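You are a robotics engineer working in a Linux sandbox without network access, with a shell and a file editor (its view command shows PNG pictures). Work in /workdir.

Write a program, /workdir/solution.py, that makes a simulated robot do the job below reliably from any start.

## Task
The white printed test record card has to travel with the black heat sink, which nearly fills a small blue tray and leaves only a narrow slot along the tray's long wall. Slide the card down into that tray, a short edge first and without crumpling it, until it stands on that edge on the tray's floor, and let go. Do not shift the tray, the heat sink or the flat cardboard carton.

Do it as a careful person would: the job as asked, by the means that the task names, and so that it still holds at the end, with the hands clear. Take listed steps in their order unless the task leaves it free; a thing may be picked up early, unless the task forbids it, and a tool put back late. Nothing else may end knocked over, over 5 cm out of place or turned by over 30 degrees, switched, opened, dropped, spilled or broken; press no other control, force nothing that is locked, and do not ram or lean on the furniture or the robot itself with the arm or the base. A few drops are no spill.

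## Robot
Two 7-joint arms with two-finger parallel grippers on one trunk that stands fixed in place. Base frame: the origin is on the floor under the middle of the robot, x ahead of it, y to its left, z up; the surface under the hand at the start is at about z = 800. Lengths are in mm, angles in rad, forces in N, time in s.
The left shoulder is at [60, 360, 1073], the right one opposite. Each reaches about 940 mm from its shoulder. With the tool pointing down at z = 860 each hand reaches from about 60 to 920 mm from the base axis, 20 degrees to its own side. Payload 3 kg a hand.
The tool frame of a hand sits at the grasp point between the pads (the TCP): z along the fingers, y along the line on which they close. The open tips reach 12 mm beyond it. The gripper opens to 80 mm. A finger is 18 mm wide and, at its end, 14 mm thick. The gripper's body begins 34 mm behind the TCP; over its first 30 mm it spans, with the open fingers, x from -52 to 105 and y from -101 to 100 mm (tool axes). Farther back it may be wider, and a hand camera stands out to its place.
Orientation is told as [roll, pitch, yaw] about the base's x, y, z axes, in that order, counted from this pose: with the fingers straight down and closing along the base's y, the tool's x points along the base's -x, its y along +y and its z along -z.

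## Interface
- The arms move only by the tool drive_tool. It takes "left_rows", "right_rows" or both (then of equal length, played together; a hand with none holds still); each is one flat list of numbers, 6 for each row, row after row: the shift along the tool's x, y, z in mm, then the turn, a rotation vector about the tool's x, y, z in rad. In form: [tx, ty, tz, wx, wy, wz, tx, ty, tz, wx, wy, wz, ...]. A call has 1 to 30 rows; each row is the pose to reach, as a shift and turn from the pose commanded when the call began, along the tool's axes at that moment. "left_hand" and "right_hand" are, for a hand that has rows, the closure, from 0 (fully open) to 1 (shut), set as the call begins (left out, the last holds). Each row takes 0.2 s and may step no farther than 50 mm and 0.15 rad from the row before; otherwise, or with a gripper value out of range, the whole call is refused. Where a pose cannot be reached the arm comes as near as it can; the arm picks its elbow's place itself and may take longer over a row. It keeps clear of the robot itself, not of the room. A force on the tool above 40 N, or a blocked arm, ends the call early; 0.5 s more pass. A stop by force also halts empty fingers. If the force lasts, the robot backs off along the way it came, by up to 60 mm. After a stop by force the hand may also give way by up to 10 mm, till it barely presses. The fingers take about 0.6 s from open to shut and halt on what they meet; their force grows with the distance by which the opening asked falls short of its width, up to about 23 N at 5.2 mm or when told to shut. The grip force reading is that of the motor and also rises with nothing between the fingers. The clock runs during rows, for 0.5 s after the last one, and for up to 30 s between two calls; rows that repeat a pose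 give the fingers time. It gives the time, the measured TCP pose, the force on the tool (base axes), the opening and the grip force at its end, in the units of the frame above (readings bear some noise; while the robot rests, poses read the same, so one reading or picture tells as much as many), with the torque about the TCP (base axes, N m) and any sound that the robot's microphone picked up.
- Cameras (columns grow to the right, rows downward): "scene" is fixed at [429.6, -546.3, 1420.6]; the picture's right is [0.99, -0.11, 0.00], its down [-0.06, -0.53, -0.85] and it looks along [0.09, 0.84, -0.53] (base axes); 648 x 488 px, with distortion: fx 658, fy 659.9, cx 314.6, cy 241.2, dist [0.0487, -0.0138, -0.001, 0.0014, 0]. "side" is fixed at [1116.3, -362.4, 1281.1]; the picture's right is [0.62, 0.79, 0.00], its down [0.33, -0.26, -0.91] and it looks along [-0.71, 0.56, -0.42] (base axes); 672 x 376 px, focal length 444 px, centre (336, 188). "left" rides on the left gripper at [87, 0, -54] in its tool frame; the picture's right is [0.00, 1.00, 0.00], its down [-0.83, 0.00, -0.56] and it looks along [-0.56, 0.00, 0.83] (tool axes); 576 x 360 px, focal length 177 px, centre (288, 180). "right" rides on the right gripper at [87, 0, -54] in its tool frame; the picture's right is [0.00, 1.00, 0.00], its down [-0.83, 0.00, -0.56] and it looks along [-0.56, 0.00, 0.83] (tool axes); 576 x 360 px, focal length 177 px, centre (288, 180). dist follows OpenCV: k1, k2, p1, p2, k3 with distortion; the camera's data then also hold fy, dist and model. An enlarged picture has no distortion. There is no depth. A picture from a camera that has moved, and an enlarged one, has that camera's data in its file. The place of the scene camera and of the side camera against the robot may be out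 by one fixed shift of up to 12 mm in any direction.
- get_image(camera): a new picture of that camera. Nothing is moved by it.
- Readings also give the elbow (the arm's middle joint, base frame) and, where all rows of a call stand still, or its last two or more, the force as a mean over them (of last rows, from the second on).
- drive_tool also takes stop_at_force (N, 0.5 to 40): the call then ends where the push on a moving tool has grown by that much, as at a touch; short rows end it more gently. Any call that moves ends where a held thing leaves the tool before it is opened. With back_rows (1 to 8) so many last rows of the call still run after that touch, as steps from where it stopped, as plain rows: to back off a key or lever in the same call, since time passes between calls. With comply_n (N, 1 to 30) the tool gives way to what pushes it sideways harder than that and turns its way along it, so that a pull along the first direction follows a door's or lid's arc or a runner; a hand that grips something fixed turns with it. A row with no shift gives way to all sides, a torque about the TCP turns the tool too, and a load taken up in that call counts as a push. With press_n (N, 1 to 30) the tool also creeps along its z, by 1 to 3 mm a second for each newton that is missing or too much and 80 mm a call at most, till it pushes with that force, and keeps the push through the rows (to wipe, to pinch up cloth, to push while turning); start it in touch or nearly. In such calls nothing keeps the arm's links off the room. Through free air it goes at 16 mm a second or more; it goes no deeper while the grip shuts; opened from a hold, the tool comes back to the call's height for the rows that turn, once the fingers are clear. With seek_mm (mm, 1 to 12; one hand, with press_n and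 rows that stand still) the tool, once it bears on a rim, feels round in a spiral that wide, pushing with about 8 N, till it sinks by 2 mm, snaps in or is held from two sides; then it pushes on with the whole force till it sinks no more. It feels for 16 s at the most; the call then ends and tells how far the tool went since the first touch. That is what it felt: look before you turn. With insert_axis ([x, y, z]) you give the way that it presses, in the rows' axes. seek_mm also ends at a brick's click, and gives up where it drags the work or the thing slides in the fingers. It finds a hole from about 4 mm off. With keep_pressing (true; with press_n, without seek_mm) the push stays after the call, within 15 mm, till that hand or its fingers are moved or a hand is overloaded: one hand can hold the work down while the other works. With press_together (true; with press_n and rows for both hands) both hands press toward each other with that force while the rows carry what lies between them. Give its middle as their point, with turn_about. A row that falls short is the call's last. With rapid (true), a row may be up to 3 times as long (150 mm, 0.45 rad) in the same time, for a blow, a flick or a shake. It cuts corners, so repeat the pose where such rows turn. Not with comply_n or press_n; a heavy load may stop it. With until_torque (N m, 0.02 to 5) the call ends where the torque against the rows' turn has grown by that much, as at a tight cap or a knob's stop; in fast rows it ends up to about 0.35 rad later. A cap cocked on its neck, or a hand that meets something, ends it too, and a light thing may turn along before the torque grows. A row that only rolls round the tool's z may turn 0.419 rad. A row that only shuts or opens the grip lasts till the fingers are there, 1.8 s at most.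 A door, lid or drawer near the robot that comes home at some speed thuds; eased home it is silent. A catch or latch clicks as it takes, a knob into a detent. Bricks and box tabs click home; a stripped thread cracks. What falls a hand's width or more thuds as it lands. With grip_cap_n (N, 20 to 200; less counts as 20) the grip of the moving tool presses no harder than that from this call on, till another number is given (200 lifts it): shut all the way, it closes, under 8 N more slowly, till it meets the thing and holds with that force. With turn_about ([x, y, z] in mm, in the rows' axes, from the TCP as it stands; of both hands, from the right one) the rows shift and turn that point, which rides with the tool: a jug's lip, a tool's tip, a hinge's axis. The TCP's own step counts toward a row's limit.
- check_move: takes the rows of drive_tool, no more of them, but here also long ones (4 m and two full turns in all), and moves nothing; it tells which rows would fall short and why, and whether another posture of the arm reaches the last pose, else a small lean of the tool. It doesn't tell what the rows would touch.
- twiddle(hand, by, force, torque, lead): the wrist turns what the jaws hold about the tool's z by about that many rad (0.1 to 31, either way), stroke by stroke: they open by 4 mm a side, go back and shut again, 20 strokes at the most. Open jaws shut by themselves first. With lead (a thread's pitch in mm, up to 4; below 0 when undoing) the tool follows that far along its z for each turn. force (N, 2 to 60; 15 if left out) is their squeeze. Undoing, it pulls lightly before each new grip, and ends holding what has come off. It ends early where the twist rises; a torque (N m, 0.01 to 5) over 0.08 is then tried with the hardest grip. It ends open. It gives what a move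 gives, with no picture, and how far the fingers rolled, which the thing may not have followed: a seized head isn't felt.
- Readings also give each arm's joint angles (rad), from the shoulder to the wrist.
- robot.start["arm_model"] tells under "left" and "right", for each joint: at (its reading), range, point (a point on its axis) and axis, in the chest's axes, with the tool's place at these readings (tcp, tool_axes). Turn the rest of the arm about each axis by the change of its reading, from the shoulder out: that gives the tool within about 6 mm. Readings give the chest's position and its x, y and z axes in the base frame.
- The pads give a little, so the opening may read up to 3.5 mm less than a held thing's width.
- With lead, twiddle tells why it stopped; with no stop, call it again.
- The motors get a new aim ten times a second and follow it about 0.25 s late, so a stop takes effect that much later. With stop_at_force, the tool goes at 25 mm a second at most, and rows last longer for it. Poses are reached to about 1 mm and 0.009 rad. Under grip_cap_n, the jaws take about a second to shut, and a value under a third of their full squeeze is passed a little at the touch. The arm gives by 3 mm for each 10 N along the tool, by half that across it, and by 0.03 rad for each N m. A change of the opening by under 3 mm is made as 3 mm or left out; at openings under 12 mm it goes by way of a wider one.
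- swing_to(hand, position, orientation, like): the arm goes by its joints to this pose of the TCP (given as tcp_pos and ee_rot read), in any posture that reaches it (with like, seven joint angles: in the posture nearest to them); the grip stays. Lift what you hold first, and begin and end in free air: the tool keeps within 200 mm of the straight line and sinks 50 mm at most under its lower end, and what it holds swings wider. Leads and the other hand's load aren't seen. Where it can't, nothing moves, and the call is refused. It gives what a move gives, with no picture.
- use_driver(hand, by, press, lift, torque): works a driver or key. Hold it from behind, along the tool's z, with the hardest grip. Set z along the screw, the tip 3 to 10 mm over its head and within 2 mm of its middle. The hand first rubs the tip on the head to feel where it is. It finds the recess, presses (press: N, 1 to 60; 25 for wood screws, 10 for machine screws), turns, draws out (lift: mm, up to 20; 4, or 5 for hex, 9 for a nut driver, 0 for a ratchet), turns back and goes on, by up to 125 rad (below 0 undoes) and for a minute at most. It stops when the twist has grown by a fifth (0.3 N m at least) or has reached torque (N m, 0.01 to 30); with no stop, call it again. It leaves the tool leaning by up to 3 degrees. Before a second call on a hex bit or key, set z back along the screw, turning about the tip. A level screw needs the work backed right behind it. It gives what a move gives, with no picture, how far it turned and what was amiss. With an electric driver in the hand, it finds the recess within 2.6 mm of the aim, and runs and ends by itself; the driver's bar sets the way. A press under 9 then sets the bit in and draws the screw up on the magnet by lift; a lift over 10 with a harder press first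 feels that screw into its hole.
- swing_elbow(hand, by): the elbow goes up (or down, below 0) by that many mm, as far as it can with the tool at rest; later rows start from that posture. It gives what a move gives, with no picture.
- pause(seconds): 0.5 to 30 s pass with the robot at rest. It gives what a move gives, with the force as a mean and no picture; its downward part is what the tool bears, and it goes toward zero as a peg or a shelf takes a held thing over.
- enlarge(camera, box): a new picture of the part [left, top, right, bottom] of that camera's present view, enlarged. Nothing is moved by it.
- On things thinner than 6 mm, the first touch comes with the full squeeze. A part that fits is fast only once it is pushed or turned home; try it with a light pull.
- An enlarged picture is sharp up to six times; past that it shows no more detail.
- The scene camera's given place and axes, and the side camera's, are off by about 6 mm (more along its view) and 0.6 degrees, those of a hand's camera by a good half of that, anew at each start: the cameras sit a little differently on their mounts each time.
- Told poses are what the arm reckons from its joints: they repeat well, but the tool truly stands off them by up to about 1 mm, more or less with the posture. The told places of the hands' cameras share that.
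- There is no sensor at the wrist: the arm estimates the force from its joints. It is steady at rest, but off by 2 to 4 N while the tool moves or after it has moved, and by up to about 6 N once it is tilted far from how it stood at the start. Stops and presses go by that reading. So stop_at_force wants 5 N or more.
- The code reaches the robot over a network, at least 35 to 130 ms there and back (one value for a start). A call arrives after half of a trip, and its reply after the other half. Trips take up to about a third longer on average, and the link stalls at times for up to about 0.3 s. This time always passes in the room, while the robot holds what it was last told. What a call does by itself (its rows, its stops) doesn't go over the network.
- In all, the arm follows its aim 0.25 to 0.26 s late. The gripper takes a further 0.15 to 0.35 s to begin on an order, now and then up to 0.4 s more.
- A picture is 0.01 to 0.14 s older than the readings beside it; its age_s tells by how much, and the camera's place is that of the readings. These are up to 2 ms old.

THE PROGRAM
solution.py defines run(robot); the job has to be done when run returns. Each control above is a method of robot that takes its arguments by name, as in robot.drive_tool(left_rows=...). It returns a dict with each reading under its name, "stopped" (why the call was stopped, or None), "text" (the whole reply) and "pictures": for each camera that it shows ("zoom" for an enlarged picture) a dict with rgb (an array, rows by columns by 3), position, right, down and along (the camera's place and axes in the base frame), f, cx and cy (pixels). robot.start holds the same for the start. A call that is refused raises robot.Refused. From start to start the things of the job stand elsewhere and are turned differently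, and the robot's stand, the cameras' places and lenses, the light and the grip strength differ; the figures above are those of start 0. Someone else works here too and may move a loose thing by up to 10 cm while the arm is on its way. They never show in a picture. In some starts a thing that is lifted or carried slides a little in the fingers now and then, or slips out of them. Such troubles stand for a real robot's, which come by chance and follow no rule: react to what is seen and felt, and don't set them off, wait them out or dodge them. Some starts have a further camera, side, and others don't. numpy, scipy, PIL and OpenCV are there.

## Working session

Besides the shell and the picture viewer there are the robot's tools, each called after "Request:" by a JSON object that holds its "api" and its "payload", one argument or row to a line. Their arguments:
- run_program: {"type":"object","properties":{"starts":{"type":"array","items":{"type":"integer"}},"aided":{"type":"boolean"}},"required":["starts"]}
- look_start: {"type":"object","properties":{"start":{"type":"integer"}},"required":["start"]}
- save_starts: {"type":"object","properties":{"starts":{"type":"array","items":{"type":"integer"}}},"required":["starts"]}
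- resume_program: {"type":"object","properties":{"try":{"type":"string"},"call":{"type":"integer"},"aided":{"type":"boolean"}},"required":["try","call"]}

Start 0 reads:
clock: 0.0
left_tcp_pos: [594.6, 329.2, 1167.7]
left_ee_rot: [0.0, 0.0, 0.002]
left_contact_force: [0.0, 0.0, 0.0]
left_wrist_torque: [0.0, 0.0, 0.0]
left_finger_gap: 80.1
left_gripper_force: 0.0
left_joint angles: [0.003, -0.086, 0.052, 1.92, 0.005, 1.307, 0.056]
left_elbow: [115.1, 356.0, 1395.2]
right_tcp_pos: [649.5, -165.0, 1181.2]
right_ee_rot: [0.0, 0.0, 0.0]
right_contact_force: [0.0, 0.0, 0.0]
right_wrist_torque: [0.0, 0.0, 0.0]
right_finger_gap: 80.1
right_gripper_force: 0.1
right_joint angles: [0.234, 0.192, 0.098, 1.539, -0.019, 1.412, 0.332]
right_elbow: [195.0, -320.1, 1368.0]
chest position: [-0.1, -0.0, 1072.9]
chest axes: [[1.0, 0.0, 0.0], [0.0, 1.0, 0.0], [0.0, 0.0, 1.0]]
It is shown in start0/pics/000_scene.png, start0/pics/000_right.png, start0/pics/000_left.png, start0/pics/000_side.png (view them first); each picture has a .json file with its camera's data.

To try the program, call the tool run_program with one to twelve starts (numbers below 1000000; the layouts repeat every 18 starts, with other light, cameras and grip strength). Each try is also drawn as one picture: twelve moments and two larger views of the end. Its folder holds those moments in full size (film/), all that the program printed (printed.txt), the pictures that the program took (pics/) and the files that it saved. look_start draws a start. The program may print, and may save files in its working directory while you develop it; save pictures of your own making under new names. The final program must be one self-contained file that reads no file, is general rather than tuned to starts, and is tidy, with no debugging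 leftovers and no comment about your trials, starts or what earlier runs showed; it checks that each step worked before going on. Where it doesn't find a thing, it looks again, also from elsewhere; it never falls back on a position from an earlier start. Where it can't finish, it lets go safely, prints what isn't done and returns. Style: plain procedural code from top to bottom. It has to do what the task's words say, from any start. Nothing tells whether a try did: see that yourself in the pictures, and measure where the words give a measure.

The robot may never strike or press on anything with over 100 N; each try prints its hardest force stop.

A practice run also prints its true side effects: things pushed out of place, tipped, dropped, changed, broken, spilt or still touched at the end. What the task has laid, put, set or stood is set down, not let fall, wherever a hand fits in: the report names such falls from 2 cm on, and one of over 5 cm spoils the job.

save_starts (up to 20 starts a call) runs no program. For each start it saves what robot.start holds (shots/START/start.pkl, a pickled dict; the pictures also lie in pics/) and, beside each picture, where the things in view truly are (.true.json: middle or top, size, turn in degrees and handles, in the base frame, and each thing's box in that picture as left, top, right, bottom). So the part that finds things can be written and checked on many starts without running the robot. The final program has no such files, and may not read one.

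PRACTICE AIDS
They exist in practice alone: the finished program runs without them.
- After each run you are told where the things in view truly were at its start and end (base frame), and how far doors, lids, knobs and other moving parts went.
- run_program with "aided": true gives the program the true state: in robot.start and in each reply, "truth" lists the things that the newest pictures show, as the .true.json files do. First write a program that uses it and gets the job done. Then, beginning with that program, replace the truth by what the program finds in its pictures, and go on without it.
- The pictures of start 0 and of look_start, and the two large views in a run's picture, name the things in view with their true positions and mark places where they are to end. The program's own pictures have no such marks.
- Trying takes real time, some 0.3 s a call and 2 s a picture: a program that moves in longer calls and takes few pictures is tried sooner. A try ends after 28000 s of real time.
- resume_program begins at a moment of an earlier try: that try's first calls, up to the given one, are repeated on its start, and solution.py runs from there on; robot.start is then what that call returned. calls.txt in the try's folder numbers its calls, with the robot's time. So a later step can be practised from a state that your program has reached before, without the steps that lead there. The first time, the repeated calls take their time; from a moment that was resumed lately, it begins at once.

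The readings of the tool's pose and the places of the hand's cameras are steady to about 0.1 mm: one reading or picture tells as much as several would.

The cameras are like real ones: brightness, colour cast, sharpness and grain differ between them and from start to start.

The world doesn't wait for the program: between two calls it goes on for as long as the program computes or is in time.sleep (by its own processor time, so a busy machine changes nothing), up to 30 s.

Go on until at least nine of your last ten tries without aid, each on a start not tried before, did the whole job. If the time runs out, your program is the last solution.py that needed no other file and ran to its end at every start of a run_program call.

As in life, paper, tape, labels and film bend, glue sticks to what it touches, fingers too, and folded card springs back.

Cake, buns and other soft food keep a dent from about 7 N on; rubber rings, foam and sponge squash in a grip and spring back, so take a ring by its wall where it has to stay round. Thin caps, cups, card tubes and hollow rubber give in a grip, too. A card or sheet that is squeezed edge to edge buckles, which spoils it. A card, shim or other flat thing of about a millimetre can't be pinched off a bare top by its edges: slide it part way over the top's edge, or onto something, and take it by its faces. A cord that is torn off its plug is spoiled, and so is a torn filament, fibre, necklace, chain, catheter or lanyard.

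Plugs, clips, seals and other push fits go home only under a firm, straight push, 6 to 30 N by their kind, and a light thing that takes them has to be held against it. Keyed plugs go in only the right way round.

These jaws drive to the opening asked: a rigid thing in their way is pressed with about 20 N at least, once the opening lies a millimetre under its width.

```bash
cd /workdir; ls -laR . | head -50; for f in start0/pics/*.json; do echo $f; cat $f; echo; done; nproc; python3 -c "import cv2, numpy, scipy; print(cv2.__version__, numpy.__version__, scipy.__version__)"
```

```text
.:
total 16
drwxr-xr-x  4 agent agent 4096 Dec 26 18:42 .
drwxr-xr-x 22 root  root  4096 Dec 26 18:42 ..
drwxr-xr-x  2 agent agent 4096 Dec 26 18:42 pics
drwxr-xr-x  3 agent agent 4096 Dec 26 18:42 start0

./pics:
total 8
drwxr-xr-x 2 agent agent 4096 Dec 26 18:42 .
drwxr-xr-x 4 agent agent 4096 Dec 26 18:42 ..

./start0:
total 12
drwxr-xr-x 3 agent agent 4096 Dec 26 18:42 .
drwxr-xr-x 4 agent agent 4096 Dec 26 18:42 ..
drwxr-xr-x 2 agent agent 4096 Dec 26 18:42 pics

./start0/pics:
total 1480
drwxr-xr-x 2 agent agent   4096 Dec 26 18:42 .
drwxr-xr-x 3 agent agent   4096 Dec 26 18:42 ..
-rw-r--r-- 1 agent agent    192 Jan  1  1970 000_left.json
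-rw-r--r-- 1 agent agent 323598 Jan  1  1970 000_left.png
-rw-r--r-- 1 agent agent    189 Jan  1  1970 000_right.json
-rw-r--r-- 1 agent agent 291863 Jan  1  1970 000_right.png
-rw-r--r-- 1 agent agent    275 Jan  1  1970 000_scene.json
-rw-r--r-- 1 agent agent 510203 Jan  1  1970 000_scene.png
-rw-r--r-- 1 agent agent    195 Jan  1  1970 000_side.json
-rw-r--r-- 1 agent agent 353417 Jan  1  1970 000_side.png
start0/pics/000_left.json
{"position": [508.0, 329.1, 1221.2], "right": [-0.0018, 1.0, -0.0004], "down": [0.8265, 0.0018, 0.563], "along": [0.563, 0.0007, -0.8265], "f": 177.4, "cx": 288.0, "cy": 180.0, "age_s": 0.042}
start0/pics/000_right.json
{"position": [563.2, -164.6, 1234.3], "right": [-0.0, 1.0, -0.0001], "down": [0.8264, 0.0001, 0.563], "along": [0.563, 0.0001, -0.8264], "f": 177.4, "cx": 288.0, "cy": 180.0, "age_s": 0.03}
start0/pics/000_scene.json
{"position": [429.6, -546.3, 1420.6], "right": [0.9942, -0.1071, 0.0], "down": [-0.0567, -0.5266, -0.8482], "along": [0.0908, 0.8433, -0.5297], "f": 658.0, "cx": 314.6, "cy": 241.2, "fy": 659.9, "dist": [0.0487, -0.0138, -0.001, 0.0014, 0], "model": "radial", "age_s": 0.038}
start0/pics/000_side.json
{"position": [1116.3, -362.4, 1281.1], "right": [0.6189, 0.7855, 0.0], "down": [0.3318, -0.2614, -0.9064], "along": [-0.712, 0.561, -0.4224], "f": 443.5, "cx": 336.0, "cy": 188.0, "age_s": 0.033}
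2
4.12.0 2.3.5 1.16.1
```

View /workdir/start0/pics/000_scene.png

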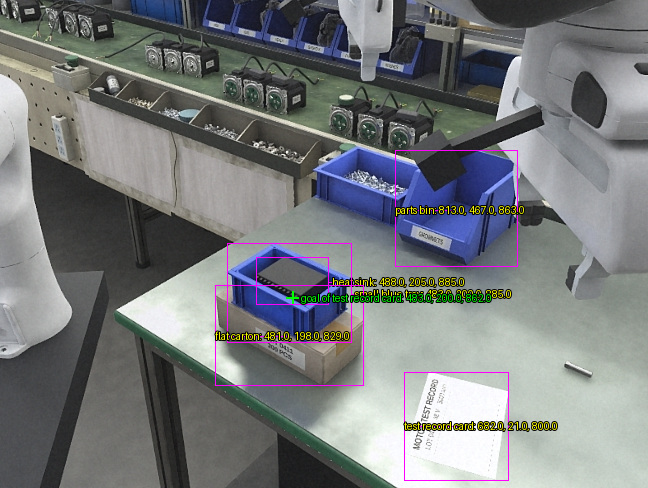

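View /workdir/start0/pics/000_right.png

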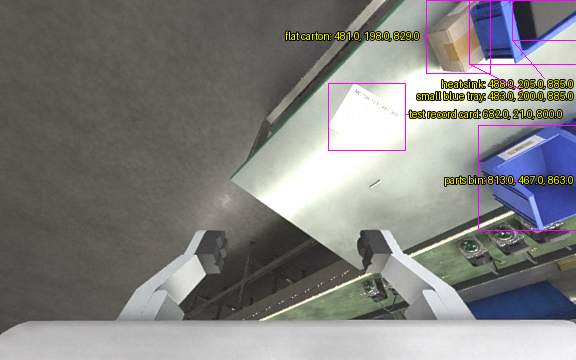

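View /workdir/start0/pics/000_left.png

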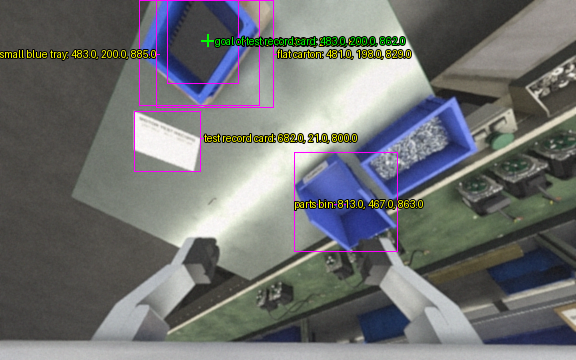

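View /workdir/start0/pics/000_side.png

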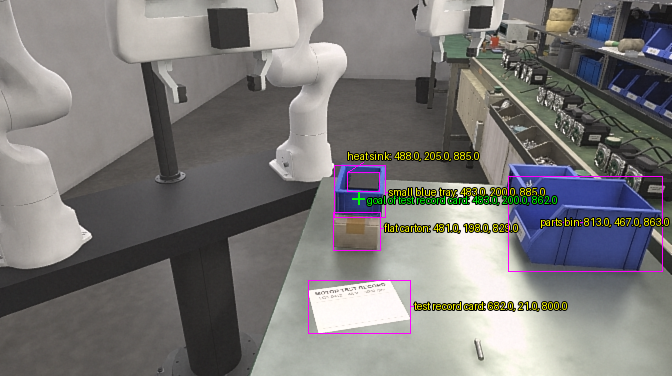

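Request:
{"api": "save_starts", "payload": {
  "starts": [0,1,2,3,4,5,6,7,8,9,10,11,12,13,14,15,16,17]
}}

```text
shots/0: start.pkl, pics/000_scene.true.json, pics/000_right.true.json, pics/000_left.true.json, pics/000_side.true.json
shots/1: start.pkl, pics/000_scene.true.json, pics/000_right.true.json, pics/000_left.true.json, pics/000_side.true.json
shots/2: start.pkl, pics/000_scene.true.json, pics/000_right.true.json, pics/000_left.true.json, pics/000_side.true.json
shots/3: start.pkl, pics/000_scene.true.json, pics/000_right.true.json, pics/000_left.true.json, pics/000_side.true.json
shots/4: start.pkl, pics/000_scene.true.json, pics/000_right.true.json, pics/000_left.true.json, pics/000_side.true.json
shots/5: start.pkl, pics/000_scene.true.json, pics/000_right.true.json, pics/000_left.true.json, pics/000_side.true.json
shots/6: start.pkl, pics/000_scene.true.json, pics/000_right.true.json, pics/000_left.true.json, pics/000_side.true.json
shots/7: start.pkl, pics/000_scene.true.json, pics/000_right.true.json, pics/000_left.true.json, pics/000_side.true.json
shots/8: start.pkl, pics/000_scene.true.json, pics/000_right.true.json, pics/000_left.true.json, pics/000_side.true.json
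shots/9: start.pkl, pics/000_scene.true.json, pics/000_right.true.json, pics/000_left.true.json, pics/000_side.true.json
shots/10: start.pkl, pics/000_scene.true.json, pics/000_right.true.json, pics/000_left.true.json, pics/000_side.true.json
shots/11: start.pkl, pics/000_scene.true.json, pics/000_right.true.json, pics/000_left.true.json, pics/000_side.true.json
shots/12: start.pkl, pics/000_scene.true.json, pics/000_right.true.json, pics/000_left.true.json, pics/000_side.true.json
shots/13: start.pkl, pics/000_scene.true.json, pics/000_right.true.json, pics/000_left.true.json, pics/000_side.true.json
shots/14: start.pkl, pics/000_scene.true.json, pics/000_right.true.json, pics/000_left.true.json, pics/000_side.true.json
shots/15: start.pkl, pics/000_scene.true.json, pics/000_right.true.json, pics/000_left.true.json, pics/000_side.true.json
shots/16: start.pkl, pics/000_scene.true.json, pics/000_right.true.json, pics/000_left.true.json, pics/000_side.true.json
shots/17: start.pkl, pics/000_scene.true.json, pics/000_right.true.json, pics/000_left.true.json, pics/000_side.true.json
```

```bash
cd /workdir; ls shots/0 shots/0/pics; for f in shots/0/pics/*.true.json; do echo $f; cat $f; echo; done; python3 -c "
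import pickle
d=pickle.load(open('shots/0/start.pkl','rb'))
for k,v in d.items():
    if k=='pictures':
        for c,p in v.items(): print(c,{a:(b if a!='rgb' else b.shape) for a,b in p.items()})
    else: print(k, repr(v))
"
```

```text
shots/0:
pics
start.pkl

shots/0/pics:
000_left.json
000_left.png
000_left.true.json
000_right.json
000_right.png
000_right.true.json
000_scene.json
000_scene.png
000_scene.true.json
000_side.json
000_side.png
000_side.true.json
shots/0/pics/000_left.true.json
{"time_s": 0.0, "things": [{"name": "test record card", "centre": [682.0, 21.0, 800.0], "size": [148.0, 105.0, 0.0], "yaw": 64.0, "tilt": 0, "foot_top_z": [800.0, 800.0], "box": [134, 111, 200, 171]}, {"name": "small box", "top": [483.0, 200.0, 862.0], "size": [122.0, 78.0], "yaw": -45.0}, {"name": "heat sink", "centre": [488.0, 205.0, 885.0], "size": [80.0, 60.0, 46.0], "yaw": -45.0, "tilt": 0, "foot_top_z": [862.0, 908.0], "box": [167, 0, 238, 83]}, {"name": "small blue tray", "centre": [483.0, 200.0, 885.0], "size": [142.0, 98.0, 54.0], "yaw": -45.0, "tilt": 0, "foot_top_z": [858.0, 912.0], "box": [139, 0, 259, 105]}, {"name": "flat carton", "centre": [481.0, 198.0, 829.0], "size": [200.0, 90.0, 58.0], "yaw": -45.0, "tilt": 0, "foot_top_z": [800.0, 858.0], "box": [156, 0, 273, 107]}, {"name": "parts bin", "centre": [813.0, 467.0, 863.0], "size": [140.0, 210.0, 125.0], "yaw": -45.0, "tilt": 0, "foot_top_z": [800.0, 925.0], "box": [294, 152, 397, 251]}]}
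shots/0/pics/000_right.true.json
{"time_s": 0.0, "things": [{"name": "test record card", "centre": [682.0, 21.0, 800.0], "size": [148.0, 105.0, 0.0], "yaw": 64.0, "tilt": 0, "foot_top_z": [800.0, 800.0], "box": [328, 83, 405, 150]}, {"name": "small box", "top": [483.0, 200.0, 862.0], "size": [122.0, 78.0], "yaw": -45.0}, {"name": "heat sink", "centre": [488.0, 205.0, 885.0], "size": [80.0, 60.0, 46.0], "yaw": -45.0, "tilt": 0, "foot_top_z": [862.0, 908.0], "box": [512, 0, 576, 40]}, {"name": "small blue tray", "centre": [483.0, 200.0, 885.0], "size": [142.0, 98.0, 54.0], "yaw": -45.0, "tilt": 0, "foot_top_z": [858.0, 912.0], "box": [469, 0, 576, 64]}, {"name": "flat carton", "centre": [481.0, 198.0, 829.0], "size": [200.0, 90.0, 58.0], "yaw": -45.0, "tilt": 0, "foot_top_z": [800.0, 858.0], "box": [426, 0, 490, 73]}, {"name": "parts bin", "centre": [813.0, 467.0, 863.0], "size": [140.0, 210.0, 125.0], "yaw": -45.0, "tilt": 0, "foot_top_z": [800.0, 925.0], "box": [478, 125, 576, 230]}]}
shots/0/pics/000_scene.true.json
{"time_s": 0.0, "things": [{"name": "test record card", "centre": [682.0, 21.0, 800.0], "size": [148.0, 105.0, 0.0], "yaw": 64.0, "tilt": 0, "foot_top_z": [800.0, 800.0], "box": [404, 372, 508, 480]}, {"name": "small box", "top": [483.0, 200.0, 862.0], "size": [122.0, 78.0], "yaw": -45.0}, {"name": "heat sink", "centre": [488.0, 205.0, 885.0], "size": [80.0, 60.0, 46.0], "yaw": -45.0, "tilt": 0, "foot_top_z": [862.0, 908.0], "box": [256, 257, 328, 304]}, {"name": "small blue tray", "centre": [483.0, 200.0, 885.0], "size": [142.0, 98.0, 54.0], "yaw": -45.0, "tilt": 0, "foot_top_z": [858.0, 912.0], "box": [227, 243, 351, 342]}, {"name": "flat carton", "centre": [481.0, 198.0, 829.0], "size": [200.0, 90.0, 58.0], "yaw": -45.0, "tilt": 0, "foot_top_z": [800.0, 858.0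], "box": [215, 285, 363, 385]}, {"name": "parts bin", "centre": [813.0, 467.0, 863.0], "size": [140.0, 210.0, 125.0], "yaw": -45.0, "tilt": 0, "foot_top_z": [800.0, 925.0], "box": [395, 150, 517, 266]}]}
shots/0/pics/000_side.true.json
{"time_s": 0.0, "things": [{"name": "test record card", "centre": [682.0, 21.0, 800.0], "size": [148.0, 105.0, 0.0], "yaw": 64.0, "tilt": 0, "foot_top_z": [800.0, 800.0], "box": [308, 280, 410, 333]}, {"name": "small box", "top": [483.0, 200.0, 862.0], "size": [122.0, 78.0], "yaw": -45.0}, {"name": "heat sink", "centre": [488.0, 205.0, 885.0], "size": [80.0, 60.0, 46.0], "yaw": -45.0, "tilt": 0, "foot_top_z": [862.0, 908.0], "box": [347, 172, 379, 191]}, {"name": "small blue tray", "centre": [483.0, 200.0, 885.0], "size": [142.0, 98.0, 54.0], "yaw": -45.0, "tilt": 0, "foot_top_z": [858.0, 912.0], "box": [334, 165, 385, 217]}, {"name": "flat carton", "centre": [481.0, 198.0, 829.0], "size": [200.0, 90.0, 58.0], "yaw": -45.0, "tilt": 0, "foot_top_z": [800.0, 858.0], "box": [333, 212, 380, 250]}, {"name": "parts bin", "centre": [813.0, 467.0, 863.0], "size": [140.0, 210.0, 125.0], "yaw": -45.0, "tilt": 0, "foot_top_z": [800.0, 925.0], "box": [508, 176, 662, 271]}]}
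stopped None
text 'clock: 0.0\nleft_tcp_pos: [594.6, 329.2, 1167.7]\nleft_ee_rot: [0.0, 0.0, 0.002]\nleft_contact_force: [0.0, 0.0, 0.0]\nleft_wrist_torque: [0.0, 0.0, 0.0]\nleft_finger_gap: 80.1\nleft_gripper_force: 0.0\nleft_joint angles: [0.003, -0.086, 0.052, 1.92, 0.005, 1.307, 0.056]\nleft_elbow: [115.1, 356.0, 1395.2]\nright_tcp_pos: [649.5, -165.0, 1181.2]\nright_ee_rot: [0.0, 0.0, 0.0]\nright_contact_force: [0.0, 0.0, 0.0]\nright_wrist_torque: [0.0, 0.0, 0.0]\nright_finger_gap: 80.1\nright_gripper_force: 0.1\nright_joint angles: [0.234, 0.192, 0.098, 1.539, -0.019, 1.412, 0.332]\nright_elbow: [195.0, -320.1, 1368.0]\nchest position: [-0.1, -0.0, 1072.9]\nchest axes: [[1.0, 0.0, 0.0], [0.0, 1.0, 0.0], [0.0, 0.0, 1.0]]'
clock 0.0
left_tcp_pos [594.6, 329.2, 1167.7]
left_ee_rot [0.0, 0.0, 0.002]
left_contact_force [0.0, 0.0, 0.0]
left_wrist_torque [0.0, 0.0, 0.0]
left_finger_gap 80.1
left_gripper_force 0.0
left_joint angles [0.003, -0.086, 0.052, 1.92, 0.005, 1.307, 0.056]
left_elbow [115.1, 356.0, 1395.2]
right_tcp_pos [649.5, -165.0, 1181.2]
right_ee_rot [0.0, 0.0, 0.0]
right_contact_force [0.0, 0.0, 0.0]
right_wrist_torque [0.0, 0.0, 0.0]
right_finger_gap 80.1
right_gripper_force 0.1
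right_joint angles [0.234, 0.192, 0.098, 1.539, -0.019, 1.412, 0.332]
right_elbow [195.0, -320.1, 1368.0]
chest position [-0.1, -0.0, 1072.9]
chest axes [[1.0, 0.0, 0.0], [0.0, 1.0, 0.0], [0.0, 0.0, 1.0]]
scene {'position': array([ 429.6, -546.3, 1420.6]), 'right': array([ 0.9942, -0.1071,  0.    ]), 'down': array([-0.0567, -0.5266, -0.8482]), 'along': array([ 0.0908,  0.8433, -0.5297]), 'f': 658.0, 'cx': 314.6, 'cy': 241.2, 'fy': 659.9, 'dist': array([ 0.0487, -0.0138, -0.001 ,  0.0014,  0.    ]), 'model': 'radial', 'age_s': 0.038, 'rgb': (488, 648, 3)}
right {'position': array([ 563.2, -164.6, 1234.3]), 'right': array([-0.e+00,  1.e+00, -1.e-04]), 'down': array([8.264e-01, 1.000e-04, 5.630e-01]), 'along': array([ 5.630e-01,  1.000e-04, -8.264e-01]), 'f': 177.4, 'cx': 288.0, 'cy': 180.0, 'age_s': 0.03, 'rgb': (360, 576, 3)}
left {'position': array([ 508. ,  329.1, 1221.2]), 'right': array([-1.8e-03,  1.0e+00, -4.0e-04]), 'down': array([0.8265, 0.0018, 0.563 ]), 'along': array([ 5.630e-01,  7.000e-04, -8.265e-01]), 'f': 177.4, 'cx': 288.0, 'cy': 180.0, 'age_s': 0.042, 'rgb': (360, 576, 3)}
side {'position': array([1116.3, -362.4, 1281.1]), 'right': array([0.6189, 0.7855, 0.    ]), 'down': array([ 0.3318, -0.2614, -0.9064]), 'along': array([-0.712 ,  0.561 , -0.4224]), 'f': 443.5, 'cx': 336.0, 'cy': 188.0, 'age_s': 0.033, 'rgb': (376, 672, 3)}
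arm_model {'left': {'at': [0.00279, -0.08622, 0.05271, 1.92039, 0.00506, 1.30673, 0.05585], 'range': [[-2.86234, 2.86234], [-1.72788, 1.72788], [-2.86234, 2.86234], [0.10472, 3.03687], [-2.86234, 2.86234], [-0.57596, 3.12414], [-3.64774, 2.07694]], 'point': [[60.0, 360.0, 0.0], [60.0, 360.0, 0.0], [32.8, 360.1, 314.8], [114.9, 355.5, 321.9], [506.5, 333.9, 301.5], [506.5, 333.9, 301.5], [594.5, 329.1, 194.6]], 'axis': [[0.0, 0.0, -1.0], [0.0028, 1.0, 0.0], [0.086, -0.0002, -0.9963], [0.0553, 0.9985, 0.0045], [-0.9641, 0.0522, 0.2605], [0.054, 0.9985, -0.0003], [-0.0006, 0.0003, 1.0]], 'slides': [False, False, False, False, False, False, False], 'tcp': [594.5, 329.1, 94.6], 'tool_axes': [[-1.0, -0.0018, -0.0006], [-0.0018, 1.0, -0.0003], [0.0006, -0.0003, -1.0]]}, 'right': {'at': [0.23318, 0.19129, 0.09704, 1.53938, -0.0185, 1.41145, 0.33144], 'range': [[-2.86234, 2.86234], [-1.72788, 1.72788], [-2.86234, 2.86234], [0.10472, 3.03687], [-2.86234, 2.86234], [-0.57596, 3.12414], [-3.64774, 2.07694]], 'point': [[60.0, -360.0, 0.0], [60.0, -360.0, 0.0], [118.5, -346.1, 310.2], [195.0, -319.7, 294.6], [566.4, -193.6, 315.3], [566.4, -193.6, 315.3], [649.7, -164.9, 208.3]], 'axis': [[0.0, 0.0, 1.0], [-0.231, 0.973, 0.0], [0.185, 0.0439, 0.9818], [-0.3225, 0.9464, 0.0184], [0.9337, 0.3213, -0.1583], [-0.3253, 0.9456, 0.0001], [0.0004, 0.0002, -1.0]], 'slides': [False, False, False, False, False, False, False], 'tcp': [649.7, -164.9, 108.3], 'tool_axes': [[-1.0, 0.0001, -0.0004], [0.0001, 1.0, 0.0002], [0.0004, 0.0002, -1.0]]}}
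```

```bash
cd /workdir; cat > summ.py <<'E'
import json,pickle,glob,sys
for s in sorted(int(x.split('/')[1]) for x in glob.glob('shots/*')):
    d=pickle.load(open(f'shots/{s}/start.pkl','rb'))
    T={}
    for f in glob.glob(f'shots/{s}/pics/*.true.json'):
        for t in json.load(open(f))['things']: T[t['name']]=t
    print(s,'L',d['left_tcp_pos'],d['left_ee_rot'],'R',d['right_tcp_pos'],d['right_ee_rot'],'chest',d['chest position'],'scene',d['scene']['position'])
    for n,t in T.items(): print('    ',n,t.get('centre',t.get('top')),t['size'],t['yaw'],t.get('foot_top_z'))
E
python3 summ.py
python3 -c "
from PIL import Image
for cam in ['scene','left','right','side']:
    ims=[Image.open(f'shots/{s}/pics/000_{cam}.png') for s in range(18)]
    w,h=ims[0].size
    for k in range(2):
        M=Image.new('RGB',(w*3,h*3))
        for i in range(9): M.paste(ims[k*9+i],((i%3)*w,(i//3)*h))
        M.save(f'pics/m_{cam}{k}.png')
"
```

```text
Traceback (most recent call last):
  File "/workdir/summ.py", line 7, in <module>
    print(s,'L',d['left_tcp_pos'],d['left_ee_rot'],'R',d['right_tcp_pos'],d['right_ee_rot'],'chest',d['chest position'],'scene',d['scene']['position'])
                                                                                                                                ~^^^^^^^^^
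KeyError: 'scene'
```

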